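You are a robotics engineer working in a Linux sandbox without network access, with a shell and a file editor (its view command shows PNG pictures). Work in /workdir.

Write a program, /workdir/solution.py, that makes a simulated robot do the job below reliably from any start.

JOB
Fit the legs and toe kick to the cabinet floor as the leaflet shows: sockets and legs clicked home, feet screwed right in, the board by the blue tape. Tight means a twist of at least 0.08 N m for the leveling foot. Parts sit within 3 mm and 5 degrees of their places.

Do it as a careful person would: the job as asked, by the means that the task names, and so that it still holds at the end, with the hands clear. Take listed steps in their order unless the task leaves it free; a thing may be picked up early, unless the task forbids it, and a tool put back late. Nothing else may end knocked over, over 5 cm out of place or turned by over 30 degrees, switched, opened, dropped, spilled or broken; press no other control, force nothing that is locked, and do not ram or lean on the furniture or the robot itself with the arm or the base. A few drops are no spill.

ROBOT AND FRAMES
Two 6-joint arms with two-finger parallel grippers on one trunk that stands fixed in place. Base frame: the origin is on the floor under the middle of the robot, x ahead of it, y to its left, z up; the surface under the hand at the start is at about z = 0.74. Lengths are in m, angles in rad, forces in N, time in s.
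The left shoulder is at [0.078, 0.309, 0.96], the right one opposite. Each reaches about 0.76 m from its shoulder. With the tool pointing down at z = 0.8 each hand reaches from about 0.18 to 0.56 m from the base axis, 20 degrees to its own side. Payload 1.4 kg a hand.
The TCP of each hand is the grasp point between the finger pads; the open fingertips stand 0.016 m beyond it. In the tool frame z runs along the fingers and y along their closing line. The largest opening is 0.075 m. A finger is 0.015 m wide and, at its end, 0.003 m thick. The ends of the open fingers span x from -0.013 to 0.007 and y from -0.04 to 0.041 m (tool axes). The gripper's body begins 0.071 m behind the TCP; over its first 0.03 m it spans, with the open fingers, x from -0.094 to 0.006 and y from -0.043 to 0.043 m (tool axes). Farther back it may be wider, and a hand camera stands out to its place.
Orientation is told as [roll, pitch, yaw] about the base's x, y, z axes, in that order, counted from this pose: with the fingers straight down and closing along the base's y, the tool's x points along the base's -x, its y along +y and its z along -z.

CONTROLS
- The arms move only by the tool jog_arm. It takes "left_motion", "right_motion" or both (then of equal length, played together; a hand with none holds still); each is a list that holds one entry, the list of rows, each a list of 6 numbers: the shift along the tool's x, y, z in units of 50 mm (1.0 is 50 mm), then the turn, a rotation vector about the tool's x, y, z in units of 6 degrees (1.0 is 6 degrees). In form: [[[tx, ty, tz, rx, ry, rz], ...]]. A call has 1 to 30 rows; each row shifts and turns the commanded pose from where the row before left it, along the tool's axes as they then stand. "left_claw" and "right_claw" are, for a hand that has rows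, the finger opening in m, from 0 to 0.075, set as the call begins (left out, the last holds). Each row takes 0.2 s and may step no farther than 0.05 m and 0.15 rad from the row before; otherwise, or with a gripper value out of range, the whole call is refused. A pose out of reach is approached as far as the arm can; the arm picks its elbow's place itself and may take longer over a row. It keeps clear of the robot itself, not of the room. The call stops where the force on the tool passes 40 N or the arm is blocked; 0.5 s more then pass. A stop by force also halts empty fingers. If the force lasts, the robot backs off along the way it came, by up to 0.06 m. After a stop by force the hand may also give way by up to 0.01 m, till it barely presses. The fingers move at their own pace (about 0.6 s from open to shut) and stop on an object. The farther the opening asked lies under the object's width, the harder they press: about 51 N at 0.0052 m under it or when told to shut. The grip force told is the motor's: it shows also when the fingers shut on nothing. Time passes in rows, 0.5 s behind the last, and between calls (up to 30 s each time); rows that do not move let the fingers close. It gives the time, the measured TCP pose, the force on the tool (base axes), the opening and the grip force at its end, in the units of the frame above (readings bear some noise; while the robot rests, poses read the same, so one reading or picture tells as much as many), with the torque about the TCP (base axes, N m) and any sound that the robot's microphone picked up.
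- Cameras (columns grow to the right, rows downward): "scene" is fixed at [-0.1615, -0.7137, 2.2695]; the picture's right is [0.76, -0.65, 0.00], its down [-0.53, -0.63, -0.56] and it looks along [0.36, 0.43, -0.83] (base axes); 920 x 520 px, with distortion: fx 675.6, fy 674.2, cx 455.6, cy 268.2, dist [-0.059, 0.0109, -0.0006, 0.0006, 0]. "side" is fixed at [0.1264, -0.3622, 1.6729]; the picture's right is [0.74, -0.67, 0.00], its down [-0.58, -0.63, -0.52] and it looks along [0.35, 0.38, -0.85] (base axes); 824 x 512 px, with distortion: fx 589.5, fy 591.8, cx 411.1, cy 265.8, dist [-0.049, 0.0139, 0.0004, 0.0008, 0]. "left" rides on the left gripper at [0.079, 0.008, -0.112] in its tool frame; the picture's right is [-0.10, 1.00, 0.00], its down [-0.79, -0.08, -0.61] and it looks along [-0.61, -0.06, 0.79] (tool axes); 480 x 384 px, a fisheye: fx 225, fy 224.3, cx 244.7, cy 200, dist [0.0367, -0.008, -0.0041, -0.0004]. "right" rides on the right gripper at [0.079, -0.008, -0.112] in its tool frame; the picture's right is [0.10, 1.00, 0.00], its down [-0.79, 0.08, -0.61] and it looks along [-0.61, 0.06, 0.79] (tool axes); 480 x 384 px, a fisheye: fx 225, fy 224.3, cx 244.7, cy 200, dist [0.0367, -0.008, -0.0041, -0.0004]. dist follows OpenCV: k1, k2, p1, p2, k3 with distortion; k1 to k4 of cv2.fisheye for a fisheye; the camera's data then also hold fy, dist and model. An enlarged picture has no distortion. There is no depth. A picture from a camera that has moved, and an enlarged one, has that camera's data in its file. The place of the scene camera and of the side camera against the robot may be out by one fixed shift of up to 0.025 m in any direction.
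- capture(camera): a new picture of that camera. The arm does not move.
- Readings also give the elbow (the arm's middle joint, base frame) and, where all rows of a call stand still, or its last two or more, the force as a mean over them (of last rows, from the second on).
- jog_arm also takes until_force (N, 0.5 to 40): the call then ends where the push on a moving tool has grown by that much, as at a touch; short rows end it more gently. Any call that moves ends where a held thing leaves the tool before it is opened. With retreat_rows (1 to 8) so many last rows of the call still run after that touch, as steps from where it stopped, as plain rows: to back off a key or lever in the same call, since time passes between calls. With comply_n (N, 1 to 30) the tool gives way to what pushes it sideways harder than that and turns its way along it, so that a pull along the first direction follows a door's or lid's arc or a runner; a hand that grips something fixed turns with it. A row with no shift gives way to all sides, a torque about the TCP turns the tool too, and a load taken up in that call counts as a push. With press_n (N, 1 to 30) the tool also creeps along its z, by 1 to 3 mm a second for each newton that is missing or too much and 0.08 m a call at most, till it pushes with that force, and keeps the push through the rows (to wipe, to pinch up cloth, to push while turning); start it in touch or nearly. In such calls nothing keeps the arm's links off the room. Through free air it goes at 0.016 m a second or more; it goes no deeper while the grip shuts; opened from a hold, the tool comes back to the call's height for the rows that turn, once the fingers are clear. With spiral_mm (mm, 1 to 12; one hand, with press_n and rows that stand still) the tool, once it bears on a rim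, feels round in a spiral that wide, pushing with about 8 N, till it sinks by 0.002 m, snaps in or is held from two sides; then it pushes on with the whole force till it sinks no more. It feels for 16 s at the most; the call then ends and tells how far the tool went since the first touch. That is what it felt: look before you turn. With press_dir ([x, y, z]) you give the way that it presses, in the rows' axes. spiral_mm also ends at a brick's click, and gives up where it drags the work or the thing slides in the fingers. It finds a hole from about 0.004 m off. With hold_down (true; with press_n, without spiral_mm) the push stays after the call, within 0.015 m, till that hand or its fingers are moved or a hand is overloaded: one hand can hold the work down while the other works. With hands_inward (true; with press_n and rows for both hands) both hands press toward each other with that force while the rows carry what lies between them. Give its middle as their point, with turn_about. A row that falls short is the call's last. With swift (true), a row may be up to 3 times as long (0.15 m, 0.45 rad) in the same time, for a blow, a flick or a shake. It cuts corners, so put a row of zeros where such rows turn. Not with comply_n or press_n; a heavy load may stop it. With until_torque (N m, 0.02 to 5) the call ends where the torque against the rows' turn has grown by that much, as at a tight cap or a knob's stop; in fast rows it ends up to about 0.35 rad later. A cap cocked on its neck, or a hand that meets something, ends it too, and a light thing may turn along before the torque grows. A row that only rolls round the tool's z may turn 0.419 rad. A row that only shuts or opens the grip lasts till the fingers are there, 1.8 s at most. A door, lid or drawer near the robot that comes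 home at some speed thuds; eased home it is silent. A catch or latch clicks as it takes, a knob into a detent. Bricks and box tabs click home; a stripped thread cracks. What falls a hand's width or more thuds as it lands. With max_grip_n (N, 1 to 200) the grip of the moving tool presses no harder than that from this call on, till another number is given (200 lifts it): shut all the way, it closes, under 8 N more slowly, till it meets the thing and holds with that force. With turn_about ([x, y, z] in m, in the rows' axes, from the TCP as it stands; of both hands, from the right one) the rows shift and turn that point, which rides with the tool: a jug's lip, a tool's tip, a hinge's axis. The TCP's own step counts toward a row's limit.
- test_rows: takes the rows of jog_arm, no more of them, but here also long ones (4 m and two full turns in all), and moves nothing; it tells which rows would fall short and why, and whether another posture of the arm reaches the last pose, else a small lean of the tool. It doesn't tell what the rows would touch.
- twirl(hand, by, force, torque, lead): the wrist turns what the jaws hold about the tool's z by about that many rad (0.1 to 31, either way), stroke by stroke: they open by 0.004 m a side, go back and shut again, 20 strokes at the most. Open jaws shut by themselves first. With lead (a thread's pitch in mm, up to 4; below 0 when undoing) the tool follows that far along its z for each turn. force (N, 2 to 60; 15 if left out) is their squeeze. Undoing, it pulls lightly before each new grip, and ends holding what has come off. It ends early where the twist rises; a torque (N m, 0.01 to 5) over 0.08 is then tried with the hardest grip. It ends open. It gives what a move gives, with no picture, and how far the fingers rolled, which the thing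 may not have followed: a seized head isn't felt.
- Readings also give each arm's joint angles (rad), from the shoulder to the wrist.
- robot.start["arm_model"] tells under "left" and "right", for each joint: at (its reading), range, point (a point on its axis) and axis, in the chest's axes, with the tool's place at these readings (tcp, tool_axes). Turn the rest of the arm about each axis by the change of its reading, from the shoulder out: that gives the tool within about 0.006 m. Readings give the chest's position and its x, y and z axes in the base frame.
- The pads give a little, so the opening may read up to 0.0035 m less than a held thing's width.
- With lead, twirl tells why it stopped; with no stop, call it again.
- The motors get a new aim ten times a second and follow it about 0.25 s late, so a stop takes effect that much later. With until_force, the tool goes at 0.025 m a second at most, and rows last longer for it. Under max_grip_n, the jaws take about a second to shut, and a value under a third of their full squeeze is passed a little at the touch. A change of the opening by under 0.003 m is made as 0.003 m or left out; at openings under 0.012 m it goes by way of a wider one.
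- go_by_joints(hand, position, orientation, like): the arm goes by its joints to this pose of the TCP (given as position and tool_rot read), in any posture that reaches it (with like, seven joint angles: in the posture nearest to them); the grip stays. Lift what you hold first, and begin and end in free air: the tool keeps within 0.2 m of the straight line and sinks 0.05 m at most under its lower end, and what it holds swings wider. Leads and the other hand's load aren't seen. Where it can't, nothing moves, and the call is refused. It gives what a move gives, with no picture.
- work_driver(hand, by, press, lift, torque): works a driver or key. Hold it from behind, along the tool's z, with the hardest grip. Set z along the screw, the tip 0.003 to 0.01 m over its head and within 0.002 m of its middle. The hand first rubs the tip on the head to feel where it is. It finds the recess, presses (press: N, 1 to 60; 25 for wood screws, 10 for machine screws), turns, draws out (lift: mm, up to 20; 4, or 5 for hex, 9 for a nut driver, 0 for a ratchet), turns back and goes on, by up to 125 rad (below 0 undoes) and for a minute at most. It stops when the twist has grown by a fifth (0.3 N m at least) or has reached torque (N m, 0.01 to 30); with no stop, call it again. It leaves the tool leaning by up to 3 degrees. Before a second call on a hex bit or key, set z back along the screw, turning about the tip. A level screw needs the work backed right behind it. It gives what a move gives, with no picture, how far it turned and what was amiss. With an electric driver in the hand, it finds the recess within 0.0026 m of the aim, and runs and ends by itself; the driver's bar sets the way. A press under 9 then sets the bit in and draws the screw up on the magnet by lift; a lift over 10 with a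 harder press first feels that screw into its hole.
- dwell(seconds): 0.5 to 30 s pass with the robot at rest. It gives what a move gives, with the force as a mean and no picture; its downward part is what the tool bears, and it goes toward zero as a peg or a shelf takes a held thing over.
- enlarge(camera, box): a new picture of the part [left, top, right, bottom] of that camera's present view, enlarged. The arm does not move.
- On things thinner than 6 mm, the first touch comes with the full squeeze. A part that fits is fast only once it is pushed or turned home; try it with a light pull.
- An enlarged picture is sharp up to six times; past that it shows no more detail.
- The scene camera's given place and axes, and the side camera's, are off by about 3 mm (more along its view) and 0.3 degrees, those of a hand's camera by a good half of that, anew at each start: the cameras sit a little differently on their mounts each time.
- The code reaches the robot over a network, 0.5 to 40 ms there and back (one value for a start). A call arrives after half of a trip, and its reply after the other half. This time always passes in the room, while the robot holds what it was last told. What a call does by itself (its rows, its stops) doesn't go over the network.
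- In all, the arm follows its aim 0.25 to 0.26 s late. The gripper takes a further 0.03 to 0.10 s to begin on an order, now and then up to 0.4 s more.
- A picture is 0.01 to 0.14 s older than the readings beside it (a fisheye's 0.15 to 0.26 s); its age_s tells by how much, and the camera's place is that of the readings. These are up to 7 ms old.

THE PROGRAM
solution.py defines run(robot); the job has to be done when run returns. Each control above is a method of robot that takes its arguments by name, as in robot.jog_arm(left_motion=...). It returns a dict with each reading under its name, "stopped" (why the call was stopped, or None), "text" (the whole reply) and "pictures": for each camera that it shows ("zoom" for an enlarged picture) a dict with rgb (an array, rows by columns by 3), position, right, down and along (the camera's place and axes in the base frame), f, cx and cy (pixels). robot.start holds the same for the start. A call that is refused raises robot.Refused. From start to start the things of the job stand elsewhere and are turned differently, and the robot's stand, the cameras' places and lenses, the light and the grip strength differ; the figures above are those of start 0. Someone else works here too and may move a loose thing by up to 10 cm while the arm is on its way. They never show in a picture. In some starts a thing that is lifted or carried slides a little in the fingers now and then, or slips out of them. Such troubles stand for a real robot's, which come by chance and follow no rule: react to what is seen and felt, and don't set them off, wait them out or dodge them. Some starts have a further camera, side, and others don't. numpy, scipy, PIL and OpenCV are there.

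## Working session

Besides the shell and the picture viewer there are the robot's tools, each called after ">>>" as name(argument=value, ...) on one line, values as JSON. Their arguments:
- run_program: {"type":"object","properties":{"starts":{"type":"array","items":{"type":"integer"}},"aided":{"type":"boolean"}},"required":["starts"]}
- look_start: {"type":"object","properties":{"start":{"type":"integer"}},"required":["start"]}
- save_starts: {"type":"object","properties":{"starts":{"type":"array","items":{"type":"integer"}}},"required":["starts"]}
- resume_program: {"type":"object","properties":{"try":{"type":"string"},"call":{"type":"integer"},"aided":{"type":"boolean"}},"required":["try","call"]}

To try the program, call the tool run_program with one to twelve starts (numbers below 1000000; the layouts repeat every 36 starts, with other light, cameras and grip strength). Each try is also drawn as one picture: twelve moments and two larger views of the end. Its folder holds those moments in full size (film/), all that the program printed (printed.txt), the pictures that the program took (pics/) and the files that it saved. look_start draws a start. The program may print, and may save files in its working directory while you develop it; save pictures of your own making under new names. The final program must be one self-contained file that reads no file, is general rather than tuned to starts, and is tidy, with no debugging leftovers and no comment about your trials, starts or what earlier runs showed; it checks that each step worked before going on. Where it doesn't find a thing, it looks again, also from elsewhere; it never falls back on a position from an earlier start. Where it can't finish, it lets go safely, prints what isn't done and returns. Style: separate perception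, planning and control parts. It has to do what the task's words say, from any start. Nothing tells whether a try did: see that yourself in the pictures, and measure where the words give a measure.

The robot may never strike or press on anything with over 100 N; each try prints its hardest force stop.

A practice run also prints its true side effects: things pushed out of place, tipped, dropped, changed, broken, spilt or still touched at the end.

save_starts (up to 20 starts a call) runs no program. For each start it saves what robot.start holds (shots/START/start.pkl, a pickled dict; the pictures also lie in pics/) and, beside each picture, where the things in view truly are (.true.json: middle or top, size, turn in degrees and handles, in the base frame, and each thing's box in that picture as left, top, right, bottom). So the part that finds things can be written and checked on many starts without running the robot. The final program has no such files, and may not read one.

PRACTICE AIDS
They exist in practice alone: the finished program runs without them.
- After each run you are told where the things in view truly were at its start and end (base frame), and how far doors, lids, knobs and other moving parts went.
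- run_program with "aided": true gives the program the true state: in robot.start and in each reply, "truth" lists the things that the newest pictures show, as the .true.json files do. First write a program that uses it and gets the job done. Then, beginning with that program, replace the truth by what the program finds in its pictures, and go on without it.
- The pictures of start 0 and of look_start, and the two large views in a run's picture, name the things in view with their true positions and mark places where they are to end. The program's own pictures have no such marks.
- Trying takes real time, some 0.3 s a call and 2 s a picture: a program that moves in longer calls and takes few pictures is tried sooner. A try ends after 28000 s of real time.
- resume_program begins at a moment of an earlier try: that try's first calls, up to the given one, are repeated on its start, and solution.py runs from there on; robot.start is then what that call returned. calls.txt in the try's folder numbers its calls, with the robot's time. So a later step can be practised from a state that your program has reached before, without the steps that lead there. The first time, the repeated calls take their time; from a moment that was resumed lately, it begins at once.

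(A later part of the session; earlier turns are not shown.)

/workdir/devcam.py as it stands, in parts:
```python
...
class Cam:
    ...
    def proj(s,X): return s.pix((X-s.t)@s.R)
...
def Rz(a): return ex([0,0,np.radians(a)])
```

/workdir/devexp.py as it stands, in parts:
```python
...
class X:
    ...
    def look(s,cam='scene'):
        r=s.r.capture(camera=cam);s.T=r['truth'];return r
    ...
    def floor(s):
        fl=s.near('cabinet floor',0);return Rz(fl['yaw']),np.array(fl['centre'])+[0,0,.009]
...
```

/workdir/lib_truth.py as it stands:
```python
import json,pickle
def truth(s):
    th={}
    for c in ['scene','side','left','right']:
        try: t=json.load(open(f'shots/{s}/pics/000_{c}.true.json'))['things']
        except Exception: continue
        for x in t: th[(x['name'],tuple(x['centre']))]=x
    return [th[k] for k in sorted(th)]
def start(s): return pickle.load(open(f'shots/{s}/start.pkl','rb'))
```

View /workdir/v/mont.png

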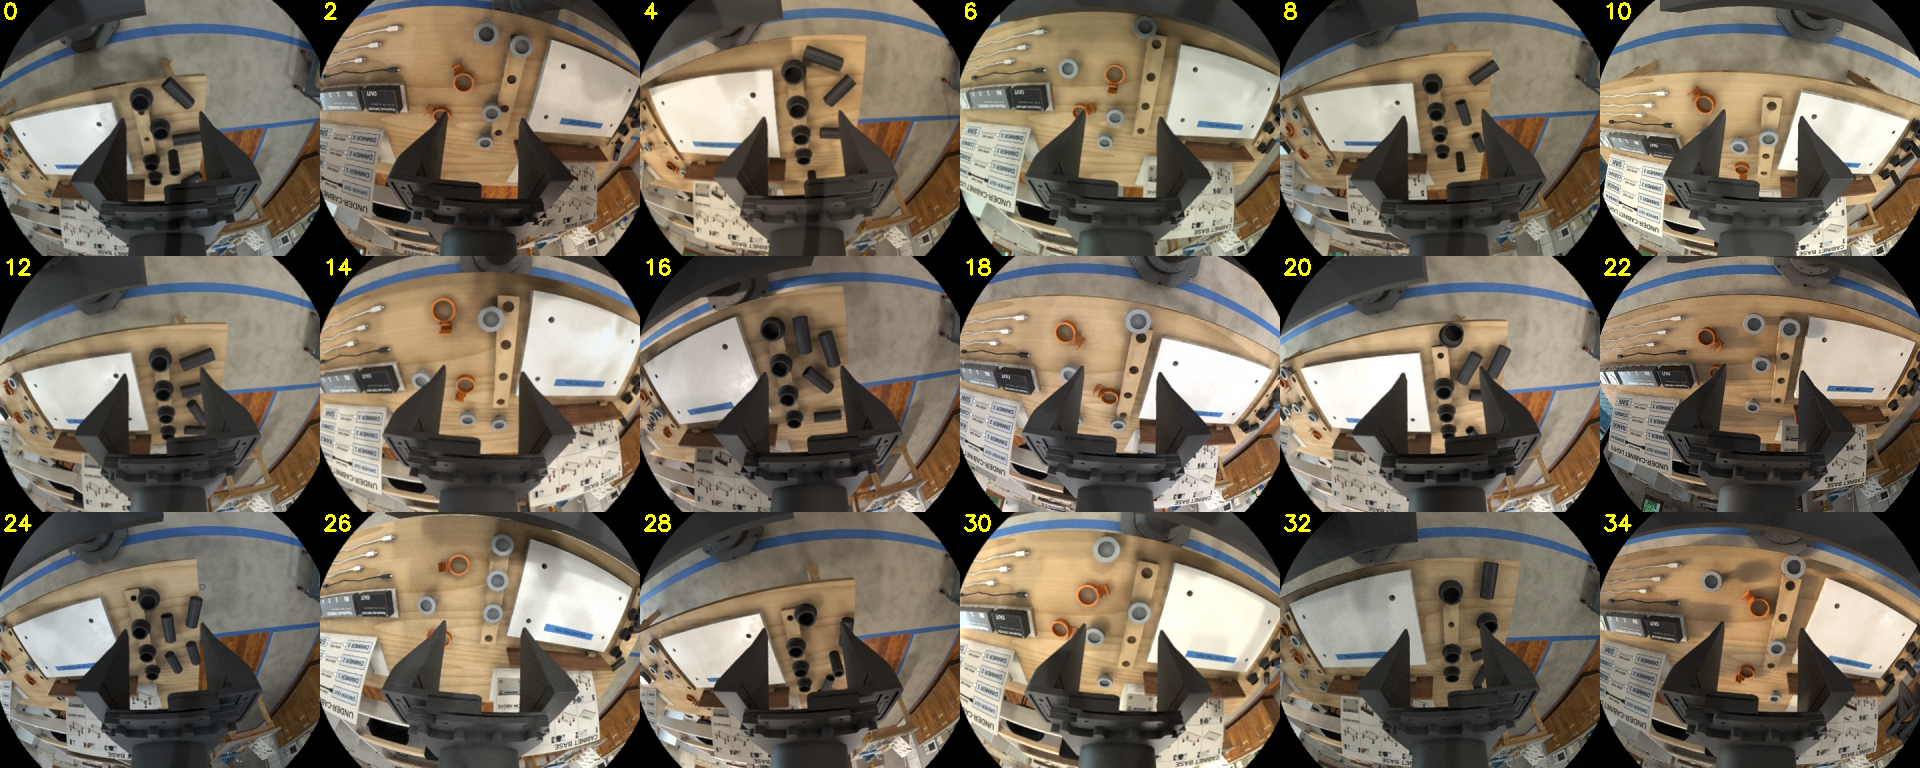

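```bash
cd /workdir; cat > solution.py <<'E'
import sys; sys.path.insert(0,'/workdir')
from devexp import *
import time
def run(robot):
    print('wall',time.time()%10000)
    x=X(robot);L,R=x.A['left'],x.A['right']
    x.look();legs=[t for t in x.T if t['name']=='cabinet leg'];D=[]
    L.to([.3,.5,.93],Rt(20,25));r=x.look('left');dp,dR=np.zeros(3),np.eye(3)
    for t in legs:
        b=[u for u in x.T if u['name']=='cabinet leg' and u['centre']==t['centre']]
        if not b: continue
        l,tp,rr,bt=b[0]['box'];cx,cy=(l+rr)/2,(tp+bt)/2
        z=robot.enlarge(camera='left',box=[int(max(0,cx-45)),int(max(0,cy-45)),int(min(480,cx+45)),int(min(384,cy+45))])['pictures']['zoom'];D.append((z,t));print(t['centre'],t['yaw'],t['tilt'])
    pickle.dump(D,open('legs.pkl','wb'))
    print('wall',time.time()%10000)
E
```

```text
(no output)
```

>>> run_program(starts=[25,4,9,3], aided=true)

```text
start 25: the program crashed; ended at 2 s after 3 calls; force stops 0; side effects: none; picture: runs/018_start25/film.png
truly, at the start (base frame, m): cabinet floor middle [0.343, 0.208, 0.749], turned -89.0 degrees; toe kick clip middle [0.293, -0.177, 0.755], turned -7.0 degrees; toe kick clip middle [0.423, -0.229, 0.755], turned 13.0 degrees; toe kick board middle [0.518, 0.22, 0.784], turned -90.0 degrees; leg socket middle [0.223, 0.488, 0.763], turned -90.0 degrees; cabinet leg middle [0.223, 0.569, 0.756], turned 154.0 degrees; leveling foot middle [0.206, -0.201, 0.759], turned 23.0 degrees; leg socket middle [0.308, 0.488, 0.763], turned -90.0 degrees; cabinet leg middle [0.308, 0.593, 0.78], turned -60.0 degrees; leveling foot middle [0.539, -0.126, 0.759], turned 10.0 degrees; leg socket middle [0.393, 0.488, 0.763], turned -90.0 degrees; cabinet leg middle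 [0.369, 0.613, 0.756], turned -84.0 degrees; leveling foot middle [0.392, -0.048, 0.759], turned -90.0 degrees; leg socket middle [0.478, 0.488, 0.763], turned -90.0 degrees; cabinet leg middle [0.549, 0.563, 0.756], turned -28.0 degrees; leveling foot middle [0.477, -0.048, 0.759], turned -90.0 degrees
truly, at the end (base frame, m): cabinet floor middle [0.343, 0.208, 0.749], turned -89.0 degrees; toe kick clip middle [0.293, -0.177, 0.755], turned -7.0 degrees; toe kick clip middle [0.423, -0.229, 0.755], turned 13.0 degrees; toe kick board middle [0.518, 0.22, 0.784], turned -90.0 degrees; leg socket middle [0.223, 0.488, 0.763], turned -90.0 degrees; cabinet leg middle [0.223, 0.569, 0.756], turned 154.0 degrees; leveling foot middle [0.206, -0.201, 0.759], turned 23.0 degrees; leg socket middle [0.308, 0.488, 0.763], turned -90.0 degrees; cabinet leg middle [0.308, 0.593, 0.78], turned -60.0 degrees; leveling foot middle [0.539, -0.126, 0.759], turned 10.0 degrees; leg socket middle [0.393, 0.488, 0.763], turned -90.0 degrees; cabinet leg middle [0.369, 0.613, 0.756], turned -84.0 degrees; leveling foot middle [0.392, -0.048, 0.759], turned -90.0 degrees; leg socket middle [0.478, 0.488, 0.763], turned -90.0 degrees; cabinet leg middle [0.549, 0.563, 0.756], turned -28.0 degrees; leveling foot middle [0.477, -0.048, 0.759], turned -90.0 degrees
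wall 1903.0064644813538
Traceback (most recent call last):
  File "solution.py", line 12, in run
    l,tp,rr,bt=b[0]['box'];cx,cy=(l+rr)/2,(tp+bt)/2
               ~~~~^^^^^^^
KeyError: 'box'

start 4: the program crashed; ended at 2 s after 3 calls; force stops 0; side effects: none; picture: runs/018_start4/film.png
truly, at the start (base frame, m): cabinet floor middle [0.377, 0.174, 0.749], turned -96.0 degrees; toe kick clip middle [0.302, -0.287, 0.755], turned -22.0 degrees; toe kick clip middle [0.597, -0.203, 0.755], turned -37.0 degrees; toe kick board middle [0.568, 0.17, 0.784], turned -90.0 degrees; leg socket middle [0.273, 0.438, 0.763], turned -90.0 degrees; cabinet leg middle [0.248, 0.501, 0.756], turned -113.0 degrees; leveling foot middle [0.243, -0.152, 0.759], turned -4.0 degrees; leg socket middle [0.358, 0.438, 0.763], turned -90.0 degrees; cabinet leg middle [0.326, 0.537, 0.756], turned 137.0 degrees; leveling foot middle [0.338, -0.188, 0.759], turned 3.0 degrees; leg socket middle [0.443, 0.438, 0.763], turned -90.0 degrees; cabinet leg middle [0.451, 0.53, 0.756], turned 82.0 degrees; leveling foot middle [0.447, -0.251, 0.759], turned -88.0 degrees; leg socket middle [0.528, 0.438, 0.763], turned -90.0 degrees; cabinet leg middle [0.647, 0.459, 0.78], turned -79.0 degrees; leveling foot middle [0.606, -0.095, 0.759], turned -96.0 degrees
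truly, at the end (base frame, m): cabinet floor middle [0.377, 0.174, 0.749], turned -96.0 degrees; toe kick clip middle [0.302, -0.287, 0.755], turned -22.0 degrees; toe kick clip middle [0.597, -0.203, 0.755], turned -37.0 degrees; toe kick board middle [0.568, 0.17, 0.784], turned -90.0 degrees; leg socket middle [0.273, 0.438, 0.763], turned -90.0 degrees; cabinet leg middle [0.248, 0.501, 0.756], turned -113.0 degrees; leveling foot middle [0.243, -0.152, 0.759], turned -4.0 degrees; leg socket middle [0.358, 0.438, 0.763], turned -90.0 degrees; cabinet leg middle [0.326, 0.537, 0.756], turned 137.0 degrees; leveling foot middle [0.338, -0.188, 0.759], turned 3.0 degrees; leg socket middle [0.443, 0.438, 0.763], turned -90.0 degrees; cabinet leg middle [0.451, 0.53, 0.756], turned 82.0 degrees; leveling foot middle [0.447, -0.251, 0.759], turned -88.0 degrees; leg socket middle [0.528, 0.438, 0.763], turned -90.0 degrees; cabinet leg middle [0.647, 0.459, 0.78], turned -79.0 degrees; leveling foot middle [0.606, -0.095, 0.759], turned -96.0 degrees
wall 1902.7033576965332
Traceback (most recent call last):
  File "solution.py", line 12, in run
    l,tp,rr,bt=b[0]['box'];cx,cy=(l+rr)/2,(tp+bt)/2
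               ~~~~^^^^^^^
KeyError: 'box'

start 9: the program crashed; ended at 2 s after 3 calls; force stops 0; side effects: none; picture: runs/018_start9/film.png
truly, at the start (base frame, m): cabinet floor middle [0.376, 0.076, 0.749], turned -93.0 degrees; toe kick clip middle [0.373, -0.322, 0.755], turned 87.0 degrees; toe kick clip middle [0.256, -0.306, 0.755], turned -62.0 degrees; toe kick board middle [0.568, 0.07, 0.784], turned -90.0 degrees; leg socket middle [0.273, 0.338, 0.763], turned -90.0 degrees; cabinet leg middle [0.254, 0.443, 0.756], turned 82.0 degrees; leveling foot middle [0.272, -0.198, 0.759], turned -90.0 degrees; leg socket middle [0.358, 0.338, 0.763], turned -90.0 degrees; cabinet leg middle [0.379, 0.443, 0.756], turned 55.0 degrees; leveling foot middle [0.562, -0.292, 0.759], turned -177.0 degrees; leg socket middle [0.443, 0.338, 0.763], turned -90.0 degrees; cabinet leg middle [0.464, 0.454, 0.756], turned -116.0 degrees; leveling foot middle [0.452, -0.245, 0.759], turned 72.0 degrees; leg socket middle [0.528, 0.378, 0.761], turned 180.0 degrees; cabinet leg middle [0.627, 0.447, 0.756], turned -103.0 degrees; leveling foot middle [0.628, -0.162, 0.759], turned -109.0 degrees
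truly, at the end (base frame, m): cabinet floor middle [0.376, 0.076, 0.749], turned -93.0 degrees; toe kick clip middle [0.373, -0.322, 0.755], turned 87.0 degrees; toe kick clip middle [0.256, -0.306, 0.755], turned -62.0 degrees; toe kick board middle [0.568, 0.07, 0.784], turned -90.0 degrees; leg socket middle [0.273, 0.338, 0.763], turned -90.0 degrees; cabinet leg middle [0.254, 0.443, 0.756], turned 82.0 degrees; leveling foot middle [0.272, -0.198, 0.759], turned -90.0 degrees; leg socket middle [0.358, 0.338, 0.763], turned -90.0 degrees; cabinet leg middle [0.379, 0.443, 0.756], turned 55.0 degrees; leveling foot middle [0.562, -0.292, 0.759], turned -177.0 degrees; leg socket middle [0.443, 0.338, 0.763], turned -90.0 degrees; cabinet leg middle [0.464, 0.454, 0.756], turned -116.0 degrees; leveling foot middle [0.452, -0.245, 0.759], turned 72.0 degrees; leg socket middle [0.528, 0.378, 0.761], turned 180.0 degrees; cabinet leg middle [0.627, 0.447, 0.756], turned -103.0 degrees; leveling foot middle [0.628, -0.162, 0.759], turned -109.0 degrees
wall 1903.165689945221
Traceback (most recent call last):
  File "solution.py", line 12, in run
    l,tp,rr,bt=b[0]['box'];cx,cy=(l+rr)/2,(tp+bt)/2
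               ~~~~^^^^^^^
KeyError: 'box'

start 3: the program crashed; ended at 2 s after 3 calls; force stops 0; side effects: none; picture: runs/018_start3/film.png
truly, at the start (base frame, m): cabinet floor middle [0.383, 0.055, 0.749], turned -87.0 degrees; toe kick clip middle [0.271, -0.418, 0.755], turned -102.0 degrees; toe kick clip middle [0.543, -0.375, 0.755], turned 107.0 degrees; toe kick board middle [0.568, 0.07, 0.784], turned -90.0 degrees; leg socket middle [0.273, 0.338, 0.763], turned -90.0 degrees; cabinet leg middle [0.261, 0.465, 0.756], turned 109.0 degrees; leveling foot middle [0.406, -0.282, 0.759], turned 16.0 degrees; leg socket middle [0.358, 0.338, 0.763], turned -90.0 degrees; cabinet leg middle [0.334, 0.46, 0.756], turned 107.0 degrees; leveling foot middle [0.232, -0.288, 0.759], turned 132.0 degrees; leg socket middle [0.443, 0.338, 0.763], turned -90.0 degrees; cabinet leg middle [0.446, 0.453, 0.756], turned 4.0 degrees; leveling foot middle [0.424, -0.418, 0.759], turned 27.0 degrees; leg socket middle [0.528, 0.338, 0.763], turned -90.0 degrees; cabinet leg middle [0.652, 0.464, 0.756], turned 12.0 degrees; leveling foot middle [0.588, -0.248, 0.759], turned -113.0 degrees
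truly, at the end (base frame, m): cabinet floor middle [0.383, 0.055, 0.749], turned -87.0 degrees; toe kick clip middle [0.271, -0.418, 0.755], turned -102.0 degrees; toe kick clip middle [0.543, -0.375, 0.755], turned 107.0 degrees; toe kick board middle [0.568, 0.07, 0.784], turned -90.0 degrees; leg socket middle [0.273, 0.338, 0.763], turned -90.0 degrees; cabinet leg middle [0.261, 0.465, 0.756], turned 109.0 degrees; leveling foot middle [0.406, -0.282, 0.759], turned 16.0 degrees; leg socket middle [0.358, 0.338, 0.763], turned -90.0 degrees; cabinet leg middle [0.334, 0.46, 0.756], turned 107.0 degrees; leveling foot middle [0.232, -0.288, 0.759], turned 132.0 degrees; leg socket middle [0.443, 0.338, 0.763], turned -90.0 degrees; cabinet leg middle [0.446, 0.453, 0.756], turned 4.0 degrees; leveling foot middle [0.424, -0.418, 0.759], turned 27.0 degrees; leg socket middle [0.528, 0.338, 0.763], turned -90.0 degrees; cabinet leg middle [0.652, 0.464, 0.756], turned 12.0 degrees; leveling foot middle [0.588, -0.248, 0.759], turned -113.0 degrees
wall 1901.8621451854706
Traceback (most recent call last):
  File "solution.py", line 12, in run
    l,tp,rr,bt=b[0]['box'];cx,cy=(l+rr)/2,(tp+bt)/2
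               ~~~~^^^^^^^
KeyError: 'box'
```

```bash
cd /workdir; cat > t8.py <<'E'
from devcam import *
from lib_truth import *
def box(im,c,lo,hi,col,T=None):
    import itertools
    V=np.array(list(itertools.product(*zip(lo,hi))))
    for i in range(8):
        for j in range(i):
            if (V[i]!=V[j]).sum()==1:
                P=np.linspace(V[i],V[j],12)
                if T: P=P@T[0].T+T[1]
                cv2.polylines(im,[c.proj(P).astype(np.int32)],False,col,1)
ims=[]
for s in (0,2,7,12):
    p=start(s)['pictures']['scene'];c=Cam(p);im=p['rgb'][:,:,::-1].copy()
    b=[t for t in truth(s) if t['name']=='toe kick board'][0]
    box(im,c,(-.08,-.4,.86),(.14,.4,.89),(0,255,255))
    box(im,c,(-.22,.04,0),(.22,.2,.3),(0,0,255),(Rz(b['yaw']),np.r_[b['centre'][:2],.74]))
    ims.append(im)
cv2.imwrite('v/obst.png',np.vstack([np.hstack(ims[:2]),np.hstack(ims[2:])]))
for s in range(36):
    T=truth(s);f=[t for t in T if t['name']=='cabinet floor'][0];b=[t for t in T if t['name']=='toe kick board'][0]
    loc=Rz(f['yaw']).T@(np.array(b['centre'])-f['centre'])
    far=lambda n,y:max(np.hypot(t['centre'][0]-.06,t['centre'][1]-y) for t in T if t['name']==n)
    print(s,f['centre'][:2],f['yaw'],'board',b['centre'],b['yaw'],loc[:2].round(3),'far s%.2f l%.2f f%.2f c%.2f'%(far('leg socket',.3),far('cabinet leg',.3),far('leveling foot',-.3),far('toe kick clip',-.3)),len(T),[(t['name'][-6:],t['tilt']) for t in T if t['tilt']>5 and t['name']!='cabinet leg'])
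E
python t8.py
```

```text
0 [0.462, 0.115] -92.0 board [0.667, 0.138, 0.784] -90.0 [-0.03   0.204] far s0.57 l0.65 f0.70 c0.43 16 []
1 [0.369, 0.237] -89.0 board [0.568, 0.22, 0.784] -90.0 [0.02  0.199] far s0.50 l0.55 f0.58 c0.37 16 []
2 [0.366, 0.084] -88.0 board [0.568, 0.07, 0.784] -90.0 [0.021 0.201] far s0.47 l0.56 f0.50 c0.43 16 [('socket', 32)]
3 [0.383, 0.055] -87.0 board [0.568, 0.07, 0.784] -90.0 [-0.005  0.186] far s0.47 l0.61 f0.53 c0.49 16 []
4 [0.377, 0.174] -96.0 board [0.568, 0.17, 0.784] -90.0 [-0.016  0.19 ] far s0.49 l0.61 f0.58 c0.55 16 []
5 [0.465, 0.119] -90.0 board [0.668, 0.12, 0.784] -90.0 [-0.001  0.203] far s0.57 l0.59 f0.71 c0.64 16 []
6 [0.335, 0.173] -87.0 board [0.518, 0.17, 0.784] -90.0 [0.013 0.183] far s0.48 l0.50 f0.47 c0.37 16 []
7 [0.379, 0.379] -44.0 board [0.506, 0.563, 0.784] -39.0 [-0.036  0.221] far s0.44 l0.47 f0.76 c0.88 16 []
8 [0.425, 0.168] -97.0 board [0.618, 0.17, 0.784] -90.0 [-0.026  0.191] far s0.54 l0.60 f0.58 c0.50 16 []
9 [0.376, 0.076] -93.0 board [0.568, 0.07, 0.784] -90.0 [-0.004  0.192] far s0.47 l0.59 f0.58 c0.31 16 [('socket', 32)]
10 [0.479, 0.01] -94.0 board [0.668, 0.02, 0.784] -90.0 [-0.023  0.188] far s0.57 l0.59 f0.68 c0.57 16 []
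11 [0.38, 0.276] -89.0 board [0.567, 0.281, 0.784] -90.0 [-0.002  0.187] far s0.53 l0.62 f0.66 c0.43 16 []
12 [0.435, 0.168] -90.0 board [0.618, 0.17, 0.784] -90.0 [-0.002  0.183] far s0.54 l0.58 f0.59 c0.47 16 []
13 [0.367, 0.072] -89.0 board [0.568, 0.07, 0.784] -90.0 [0.006 0.201] far s0.47 l0.54 f0.40 c0.55 16 []
14 [0.375, 0.202] -92.0 board [0.568, 0.22, 0.784] -90.0 [-0.025  0.192] far s0.50 l0.63 f0.60 c0.44 16 []
15 [0.496, 0.189] -91.0 board [0.668, 0.17, 0.784] -90.0 [0.016 0.172] far s0.58 l0.62 f0.59 c0.41 16 []
16 [0.371, 0.066] -87.0 board [0.568, 0.07, 0.784] -90.0 [0.006 0.197] far s0.47 l0.50 f0.48 c0.52 16 []
17 [0.223, 0.473] -43.0 board [0.352, 0.593, 0.784] -45.0 [0.013 0.176] far s0.46 l0.55 f0.96 c0.72 16 []
18 [0.493, 0.105] -89.0 board [0.668, 0.12, 0.784] -90.0 [-0.012  0.175] far s0.57 l0.62 f0.62 c0.50 16 [('socket', 32)]
19 [0.431, 0.075] -89.0 board [0.646, 0.095, 0.784] -90.0 [-0.016  0.215] far s0.52 l0.57 f0.56 c0.53 16 []
20 [0.434, 0.18] -93.0 board [0.618, 0.17, 0.784] -90.0 [0.    0.184] far s0.54 l0.60 f0.48 c0.58 16 [('socket', 32)]
21 [0.474, 0.074] -94.0 board [0.668, 0.07, 0.784] -90.0 [-0.01   0.194] far s0.57 l0.58 f0.52 c0.71 16 [('socket', 32)]
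22 [0.421, 0.059] -89.0 board [0.618, 0.07, 0.784] -90.0 [-0.008  0.197] far s0.52 l0.66 f0.54 c0.44 16 []
23 [0.471, 0.154] -94.0 board [0.693, 0.147, 0.784] -90.0 [-0.009  0.222] far s0.58 l0.72 f0.60 c0.63 16 [('socket', 32)]
24 [0.438, 0.051] -90.0 board [0.618, 0.07, 0.784] -90.0 [-0.019  0.18 ] far s0.52 l0.50 f0.67 c0.54 16 []
25 [0.343, 0.208] -89.0 board [0.518, 0.22, 0.784] -90.0 [-0.009  0.175] far s0.46 l0.56 f0.51 c0.37 16 []
26 [0.339, 0.066] -93.0 board [0.518, 0.07, 0.784] -90.0 [-0.013  0.179] far s0.42 l0.50 f0.35 c0.43 16 [('socket', 32)]
27 [0.493, 0.021] -89.0 board [0.695, 0.01, 0.784] -90.0 [0.015 0.202] far s0.57 l0.69 f0.61 c0.42 16 [('socket', 32)]
28 [0.483, 0.116] -89.0 board [0.668, 0.12, 0.784] -90.0 [-0.001  0.185] far s0.57 l0.69 f0.47 c0.73 16 []
29 [0.395, 0.113] -90.0 board [0.613, 0.147, 0.784] -89.0 [-0.034  0.218] far s0.48 l0.46 f0.53 c0.41 16 []
30 [0.369, 0.162] -89.0 board [0.568, 0.17, 0.784] -90.0 [-0.005  0.199] far s0.49 l0.54 f0.56 c0.39 16 []
31 [0.349, 0.085] -91.0 board [0.568, 0.07, 0.784] -90.0 [0.011 0.219] far s0.47 l0.58 f0.53 c0.31 16 []
32 [0.358, 0.203] -88.0 board [0.568, 0.22, 0.784] -90.0 [-0.01  0.21] far s0.50 l0.62 f0.60 c0.42 16 []
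33 [0.382, 0.101] -92.0 board [0.568, 0.12, 0.784] -90.0 [-0.025  0.185] far s0.48 l0.52 f0.44 c0.59 16 []
34 [0.384, 0.281] -94.0 board [0.568, 0.27, 0.784] -90.0 [-0.002  0.184] far s0.53 l0.63 f0.71 c0.57 16 []
35 [0.431, 0.076] -84.0 board [0.618, 0.07, 0.784] -90.0 [0.026 0.185] far s0.52 l0.62 f0.63 c0.56 16 []
```

View /workdir/v/obst.png

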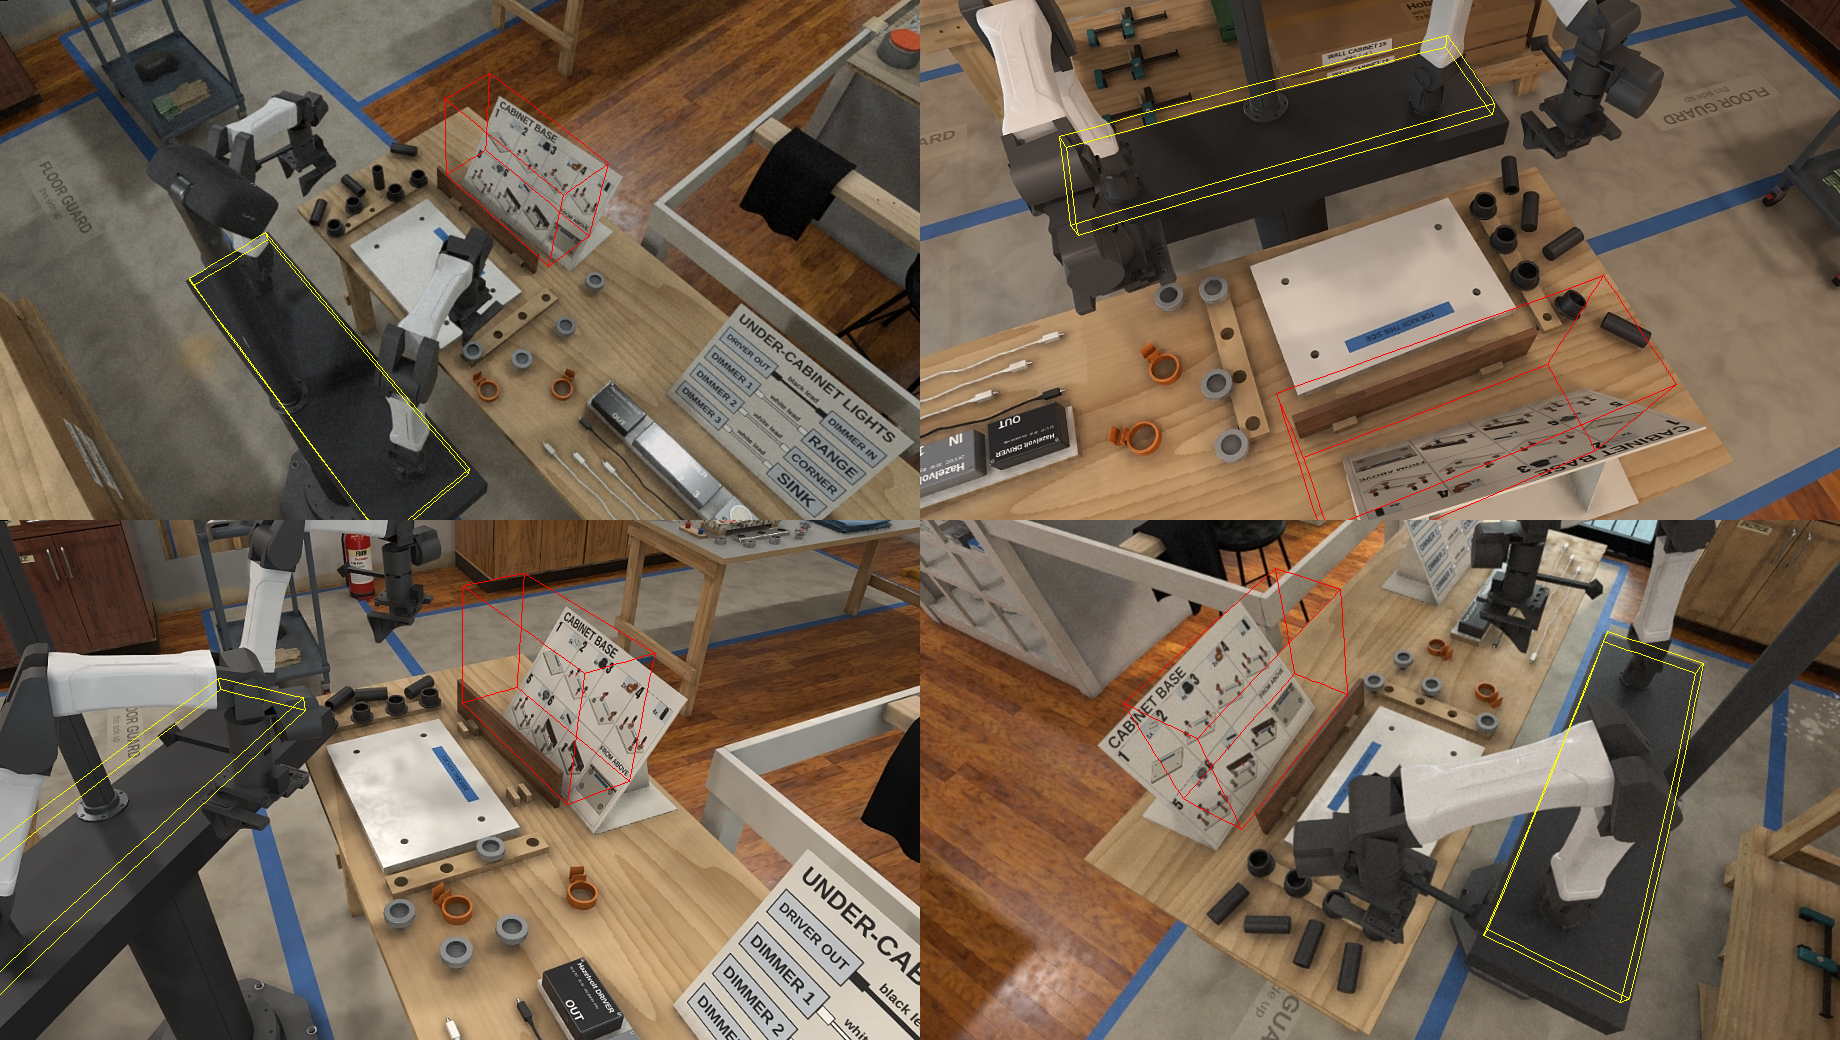

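```bash
cd /workdir; cat > t9.py <<'E'
from devcam import *
from lib_truth import *
for s in range(36):
    T=truth(s);f=[t for t in T if t['name']=='cabinet floor'][0]
    o=[]
    for t in T:
        d=min(np.hypot(t['centre'][0]-.06,t['centre'][1]-y) for y in(.3,-.3))
        if (d>.64 or d<.2) and t['name'] not in('toe kick board',): o.append((t['name'][-4:],t['centre'][:2],round(d,3),t['yaw'],t['tilt']))
    if o:print(s,str(o).replace('np.float64',''))
L=[]
for s in range(36):
    T=truth(s);f=[t for t in T if t['name']=='cabinet floor'][0]
    for t in T: L.append((t['name'],)+tuple(Rz(f['yaw']).T@(np.array(t['centre'])-f['centre']))[:2]+(t['centre'][2],t['tilt']))
for n in sorted({l[0] for l in L}):
    A=np.array([l[1:] for l in L if l[0]==n]);print(n,A.min(0),A.max(0),np.unique(A[:,2],return_counts=True))
for s in(7,17):print([(t['name'][-4:],t['centre'][:2]) for t in truth(s)])
E
python t9.py; cat t5.py | head -60
```

```text
0 [(' leg', [0.673, 0.517], (0.65), 126.0, 90), ('foot', [0.754, -0.201], (0.701), 2.0, 0)]
3 [('foot', [0.232, -0.288], (0.172), 132.0, 0)]
5 [('foot', [0.746, -0.122], (0.709), -82.0, 0), ('clip', [0.698, -0.238], (0.641), 0.0, 0)]
7 [('foot', [0.689, 0.084], (0.665), -14.0, 0), ('clip', [0.765, 0.227], (0.709), 27.0, 0)]
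9 [('clip', [0.256, -0.306], (0.196), -62.0, 0)]
10 [('foot', [0.727, -0.411], (0.676), 170.0, 0)]
11 [('foot', [0.638, 0.022], (0.641), -5.0, 0)]
21 [('clip', [0.761, -0.188], (0.71), 15.0, 0)]
22 [(' leg', [0.712, 0.366], (0.655), 127.0, 90)]
23 [(' leg', [0.758, 0.496], (0.725), 148.0, 90)]
24 [('foot', [0.713, -0.169], (0.666), 73.0, 0)]
25 [('foot', [0.206, -0.201], (0.176), 23.0, 0)]
26 [('cket', [0.188, 0.37], (0.146), 2.0, 32), ('foot', [0.222, -0.198], (0.191), -90.0, 0)]
27 [(' leg', [0.749, 0.336], (0.69), 176.0, 90)]
28 [(' leg', [0.726, 0.464], (0.686), -34.0, 90), ('clip', [0.739, -0.233], (0.682), -72.0, 0), ('clip', [0.775, -0.149], (0.731), -93.0, 0)]
29 [('cket', [0.229, 0.392], (0.192), 12.0, 2), ('foot', [0.235, -0.268], (0.178), -74.0, 0)]
34 [('foot', [0.679, 0.045], (0.669), 109.0, 0)]
cabinet floor [0.    0.    0.749 0.   ] [0.    0.    0.749 0.   ] (array([0.749]), array([36]))
cabinet leg [-0.431  -0.1686  0.756   0.    ] [-0.3019  0.2963  0.78   90.    ] (array([0.756, 0.78 ]), array([130,  14]))
leg socket [-0.3739 -0.1738  0.761   0.    ] [-0.2452  0.1811  0.763  32.    ] (array([0.761, 0.762, 0.763]), array([  8,  14, 122]))
leveling foot [ 0.2148 -0.1687  0.759   0.    ] [0.4831 0.3107 0.759  0.    ] (array([0.759]), array([144]))
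toe kick board [-0.0365  0.1723  0.784   0.    ] [0.0255 0.2219 0.784  0.    ] (array([0.784]), array([36]))
toe kick clip [ 0.2413 -0.1366  0.755   0.    ] [0.4856 0.3046 0.755  0.    ] (array([0.755]), array([72]))
[('loor', [0.379, 0.379]), (' leg', [-0.008, 0.547]), (' leg', [0.065, 0.614]), (' leg', [0.127, 0.66]), (' leg', [0.222, 0.736]), ('cket', [0.095, 0.502]), ('cket', [0.155, 0.563]), ('cket', [0.215, 0.623]), ('cket', [0.275, 0.683]), ('foot', [0.51, 0.047]), ('foot', [0.594, 0.244]), ('foot', [0.625, 0.01]), ('foot', [0.689, 0.084]), ('oard', [0.506, 0.563]), ('clip', [0.576, 0.111]), ('clip', [0.765, 0.227])]
[('loor', [0.223, 0.473]), (' leg', [-0.107, 0.65]), (' leg', [-0.023, 0.707]), (' leg', [0.011, 0.772]), (' leg', [0.101, 0.845]), ('cket', [-0.09, 0.557]), ('cket', [0.014, 0.633]), ('cket', [0.074, 0.693]), ('cket', [0.134, 0.753]), ('foot', [0.333, 0.194]), ('foot', [0.415, 0.084]), ('foot', [0.64, 0.212]), ('foot', [0.647, 0.456]), ('oard', [0.352, 0.593]), ('clip', [0.444, 0.18]), ('clip', [0.526, 0.253])]
from devcam import *
from lib_truth import *
from scipy.optimize import least_squares
L=pickle.load(open('runs/007_start4/log.pkl','rb'));M=start(4)['arm_model']
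Rf=Rz(-96);tf=np.array([.377,.174,.758]);D=[]
for h,pc,Rc,r,p in L:
    c=Cam(p);Rr,tr=c.R.copy(),c.t.copy()
    n,sd,sg=fit_floor(c,Rf,tf)
    q=np.array(r[h+'_joint angles']);pt=np.array(r[h+'_position']);Rt_=rpy2R(r[h+'_tool_rot'])
    pf,Rf2=fk_model(M[h],q)
    dR=c.R@Rr.T;tcp2=c.t+dR@(pt-tr)
    # joint-space error
    J=np.stack([np.r_[(fk_model(M[h],q+1e-5*np.eye(7)[k])[0]-pf),rv(fk_model(M[h],q+1e-5*np.eye(7)[k])[1]@Rf2.T)]/1e-5 for k in (0,1,3,4,5,6)],1)
    e=np.r_[tcp2-pt,rv(dR)];dq=np.linalg.solve(J,e)
    D.append((h,q,e,J,sg,n,r,Rt_.T@(tr-pt)))
    print(h[0],q[[0,1,3,4,5,6]],n,'fk',((pf-pt)*1000).round(1),'e',(e[:3]*1000).round(1),np.degrees(e[3:]).round(1),'dq',np.degrees(dq).round(2),(sg[3:].max()*1000).round(1))
pickle.dump(D,open('v/D4.pkl','wb'))
```

```bash
cd /workdir; mkdir -p src; cat > src/a_base.py <<'E'
"""Fit four sockets, two clips, four legs, four feet and the toe kick board to a cabinet floor.

The file has five parts: geometry and models, perception, planning, control, and the job itself.
Lengths are in metres and angles in radians; a pose is a 4 x 4 matrix in the base frame.
"""
import itertools
from dataclasses import dataclass

import cv2
import numpy as np
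from scipy.ndimage import gaussian_filter1d
from scipy.optimize import least_squares
from scipy.spatial.transform import Rotation

# ======================================================================================
# Geometry and models
# ======================================================================================

MM = 0.001
DEG = np.pi / 180
UP = np.array([0.0, 0.0, 1.0])
TABLE_Z = 0.74
PANEL_Z = 0.758


class Setback(Exception):
    """A step did not work out; it may be tried again."""


def unit(vectors):
    return vectors / (np.linalg.norm(vectors, axis=-1, keepdims=True) + 1e-12)


def wrap(angle):
    return (angle + np.pi) % (2 * np.pi) - np.pi


def shift(x=0.0, y=0.0, z=0.0):
    """Translation, or a stack of them."""
    offset = np.stack(np.broadcast_arrays(x, y, z), -1)
    poses = np.tile(np.eye(4), offset.shape[:-1] + (1, 1))
    poses[..., :3, 3] = offset
    return poses


def turn(axis, angle):
    """Rotation about the axis 'x', 'y' or 'z', or a stack of them."""
    i, j = {"x": (1, 2), "y": (2, 0), "z": (0, 1)}[axis]
    poses = np.tile(np.eye(4), np.shape(angle) + (1, 1))
    poses[..., i, i] = poses[..., j, j] = np.cos(angle)
    poses[..., j, i] = np.sin(angle)
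    poses[..., i, j] = -np.sin(angle)
    return poses


FINGERS_DOWN = turn("y", np.pi)
inverse = np.linalg.inv


def apply(pose, points):
    return points @ np.swapaxes(pose[..., :3, :3], -1, -2) + (pose[:3, 3] if pose.ndim == 2 else pose[..., None, :3, 3])


def place_of(pose):
    return pose[..., :3, 3]


def yaw_of(pose):
    return np.arctan2(pose[1, 0], pose[0, 0])


def rotation_vector(matrix):
    return Rotation.from_matrix(matrix[..., :3, :3]).as_rotvec()


def moved(pose, twist, pivot=None):
    """The pose turned by twist[3:] about the pivot (its own origin if none) and shifted by twist[:3]."""
    pivot = place_of(pose) if pivot is None else pivot
    motion = np.eye(4)
    motion[:3, :3] = Rotation.from_rotvec(twist[3:]).as_matrix()
    motion[:3, 3] = pivot + twist[:3] - motion[:3, :3] @ pivot
    return motion @ pose


def twist_between(start, end):
    """The twist for which moved(start, twist) is end."""
    return np.concatenate([place_of(end) - place_of(start), rotation_vector(end @ inverse(start))], -1)


def turn_between(start, end):
    """The shortest rotation vector that takes one direction to another."""
    axis = np.cross(start, end)
    return unit(axis) * np.arctan2(np.linalg.norm(axis), start @ end)


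def level(pose, height):
    """The upright pose with the same place and heading, at the given height."""
    return shift(pose[0, 3], pose[1, 3], height) @ turn("z", yaw_of(pose))


class Solid:
    """A box, or the upright cylinder that fits into it; given in millimetres."""

    def __init__(self, x, y, z, round_=False):
        low, high = np.array([x, y, z], float).T * MM
        self.middle, self.half, self.round = (low + high) / 2, (high - low) / 2, round_

    def distance(self, points):
        """Signed distance of points from the surface."""
        over = np.abs(points - self.middle)
        if self.round:
            over = [np.hypot(over[..., 0], over[..., 1]) - self.half[0], over[..., 2] - self.half[2]]
        else:
            over = [over[..., i] - self.half[i] for i in range(3)]
        return np.sqrt(sum(np.maximum(o, 0) ** 2 for o in over)) + np.minimum(np.maximum.reduce(over), 0)

    def entry(self, eye, rays, shrink):
        """Multiple of each ray at which it enters the solid; infinite where it misses."""
        eye, half = eye - self.middle, self.half - shrink
        rays = np.where(np.abs(rays) < 1e-9, 1e-9, rays)
        near, far = (-np.sign(rays) * half - eye) / rays, (np.sign(rays) * half - eye) / rays
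        if self.round:
            square, along = (rays[:, :2] ** 2).sum(1), rays[:, :2] @ eye[:2]
            root = along ** 2 - square * (eye[:2] @ eye[:2] - half[0] ** 2)
            reach = np.sign(root) * np.sqrt(np.abs(root))
            near[:, 0], far[:, 0] = (-along - reach) / square, (-along + reach) / square
        near, far = near.max(1), far.min(1)
        return np.where((near < far) & (far > 0), near, np.inf)

    def corners(self):
        if self.round:
            ring = circle(self.half[0] / MM, 0, 24)[:, :3]
            return np.vstack([ring - self.half * UP, ring + self.half * UP]) + self.middle
        return self.middle + self.half * np.array(list(itertools.product((-1, 1), repeat=3)))

    def edges(self, spacing):
        """Points along the sharp edges, each with its tangent."""
        if self.round:
            radius = self.half[0] / MM
            return np.vstack([circle(radius, (self.middle[2] + side * self.half[2]) / MM, int(6.3 * radius / spacing))
                              for side in (-1, 1)])
        return np.vstack([line(a / MM, b / MM, spacing) for a, b in itertools.combinations(self.corners(), 2)
                          if np.count_nonzero(a - b) == 1 and np.linalg.norm(a - b) > 8 * MM])


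def cylinder(radius, bottom, top):
    return Solid((-radius, radius), (-radius, radius), (bottom, top), round_=True)


def circle(radius, height, count, middle=(0, 0)):
    """Rows of point and tangent, anticlockwise round a level circle given in millimetres."""
    angle = (np.arange(count) + 0.5) * 2 * np.pi / count
    cos, sin = np.cos(angle), np.sin(angle)
    points = np.c_[middle[0] + radius * cos, middle[1] + radius * sin, np.full(count, height)]
    return np.c_[points * MM, -sin, cos, np.zeros(count)]


def line(start, end, spacing):
    """Rows of point and tangent along a straight edge given in millimetres."""
    start, span = np.array(start, float), np.subtract(end, start)
    count = max(2, int(np.linalg.norm(span) / spacing))
    points = start + (np.arange(count)[:, None] + 0.5) / count * span
    return np.c_[points * MM, np.tile(unit(span), (count, 1))]


def rectangle(x, y, spacing):
    corners = [(x[0], y[0], 0), (x[1], y[0], 0), (x[1], y[1], 0), (x[0], y[1], 0)]
    return np.vstack([line(corners[i - 1], corners[i], spacing) for i in range(4)])


def reverse(edges):
    return edges * [1, 1, 1, -1, -1, -1]


class Shape:
    """A kind of thing: its solids, the edges that a camera sees on it and how it may come to rest.

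    tint weighs the logarithms of red, green and blue so that the thing stands out from what is
    round it. A flat shape is seen by its marks alone, which have the thing on their left.
    """

    def __init__(self, name, solids, tint=(0, 0, 0), marks=(), spacing=3.0, flat=False, tilts=(0,), width=0.0):
        self.name, self.solids, self.flat = name, solids, flat
        self.tint, self.tilts, self.width = np.array(tint, np.float32), np.array(tilts) * DEG, width * MM
        self.spacing = spacing
        self.edges = np.vstack(list(marks) + ([] if flat else [solid.edges(spacing) for solid in solids]))
        self.corners = np.vstack([solid.corners() for solid in solids])
        self.middle = (self.corners.min(0) + self.corners.max(0)) / 2
        self.radius = np.linalg.norm(self.corners - self.middle, axis=1).max()
        self.round = all(solid.round for solid in solids)
        if solids[0].round:
            self.middle = self.middle * UP

    def distance(self, points):
        return np.minimum.reduce([solid.distance(points) for solid in self.solids])

    def entry(self, eye, rays, shrink=0.0):
        return np.minimum.reduce([solid.entry(eye, rays, shrink) for solid in self.solids])

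    def resting(self, spot, support, tilt=0.0, yaw=0.0):
        """The pose in which it rests on a level support, with its middle over the spot."""
        pose = turn("z", yaw) @ turn("y", tilt)
        return shift(*(spot[:2] - apply(pose, self.middle)[:2]), support - apply(pose, self.corners)[:, 2].min()) @ pose


# Holes in the panel's frame: x along its length, y toward the blue tape, z up from its top face.
HOLES = {"left tape-side": (-155, 78), "right tape-side": (155, 78), "left plain": (-155, -78), "right plain": (155, -78)}
CLIP_HOLES = [name for name, (_, y) in HOLES.items() if y > 0]
DARK = (-0.4, -0.4, -0.4)

PANEL = Shape("cabinet floor", [Solid((-205, 205), (-135, 135), (-18, 0))], (0.6, 0, 1.4), flat=True, marks=[
    rectangle((-205, 205), (-135, 135), 5), reverse(rectangle((-100, 100), (75, 97), 5)),
    *[reverse(circle(7.2, 0, 14, hole)) for hole in HOLES.values()]])
SOCKET = Shape("socket", [cylinder(20.8, 18, 43), cylinder(27, 13, 18), cylinder(7, 1, 13)], DARK,
               [circle(16.5, 43, 30)], tilts=(0, 32, 103, 180), width=41.3)
LEG = Shape("leg", [cylinder(16, 0, 80)], DARK, [circle(11.5, 0, 20), circle(11.5, 80, 20)], tilts=(0, 90), width=30.5)
FOOT = Shape("foot", [cylinder(25.2, 24, 38), cylinder(11, 0, 24)], (-3, -1.5, 3), [circle(15, 38, 30)],
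             tilts=(0, 60, 180), width=50)
CLIP = Shape("clip", [cylinder(25.5, 0, 18), Solid((-13, 13), (27, 31), (0, 27)), Solid((-13, 13), (44.5, 48.5), (0, 27)),
                      Solid((-13, 13), (27, 48.5), (0, 4))], (4, -4, 0), [circle(21.5, 18, 40)], width=50)
BOARD = Shape("board", [Solid((-205, 205), (-6, 6), (0, 88))], (1, -2.6, 0), spacing=6, width=11)
LEAFLET = Shape("leaflet", [Solid((-240, 240), (55, 250), (0, 100)), Solid((-240, 240), (90, 250), (0, 320))], spacing=99)
RACK = Shape("rack", [Solid((-19, 19), (-175, 175), (0, 15))], spacing=99)
ROBOT_BEAM = Shape("robot", [Solid((-100, 155), (-420, 420), (770, 865)), Solid((-100, 40), (-60, 60), (770, 1600))], spacing=999)

# Height of each part's origin over the panel when it is home, and how deep it goes into what takes it.
HOME_HEIGHT = {SOCKET: -13 * MM, CLIP: 5 * MM, LEG: 5 * MM, FOOT: 61 * MM, BOARD: 9 * MM}
DEPTH = {SOCKET: 13 * MM, CLIP: 25 * MM, LEG: 25 * MM, FOOT: 24 * MM, BOARD: 26 * MM}
CHANNEL = 37.8 * MM  # from the middle of a clip's ring to the middle of its channel
THREAD_LENGTH, THREAD_PITCH = 9 * MM, 3 * MM


@dataclass(eq=False)
class Thing:
    shape: Shape
    pose: np.ndarray

    @property
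    def middle(self):
        return apply(self.pose, self.shape.middle)


class World:
    """What the robot believes to be where."""

    def __init__(self):
        self.panel = None
        self.loose = []
        self.fitted = {}  # (shape, hole) -> Thing; the board has no hole
        self.fixtures = [Thing(ROBOT_BEAM, np.eye(4))]

    def things(self, without=()):
        every = self.fixtures + self.loose + list(self.fitted.values()) + ([self.panel] if self.panel else [])
        return [thing for thing in every if thing not in without]

    def home(self, shape, hole, panel_pose=None):
        """The pose in which a part is to end."""
        x, y = np.array(HOLES[hole]) * MM if hole else (0.0, HOLES[CLIP_HOLES[0]][1] * MM + CHANNEL)
        return (self.panel.pose if panel_pose is None else panel_pose) @ shift(x, y, HOME_HEIGHT[shape])

    def move_panel(self, pose):
        pose = level(pose, PANEL_Z)
        for thing in self.fitted.values():
            thing.pose = pose @ inverse(self.panel.pose) @ thing.pose
        self.panel.pose = pose

    def support(self, spot):
        """Height of the surface under a spot."""
        local = apply(inverse(self.panel.pose), np.r_[spot[:2], PANEL_Z])
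        return PANEL_Z if PANEL.distance(local) < 1e-6 else TABLE_Z


# The hand in its tool frame, in millimetres: a finger's outline as x, z and thickness, and the body.
FINGER = np.array([(-6, 16, 3), (7, 16, 3), (7, -10, 8), (-28, -10, 8), (-50, -35, 19), (7, -50, 26), (-70, -47, 26),
                   (-95, -55, 26), (-95, -72, 26), (7, -72, 26)]) * MM
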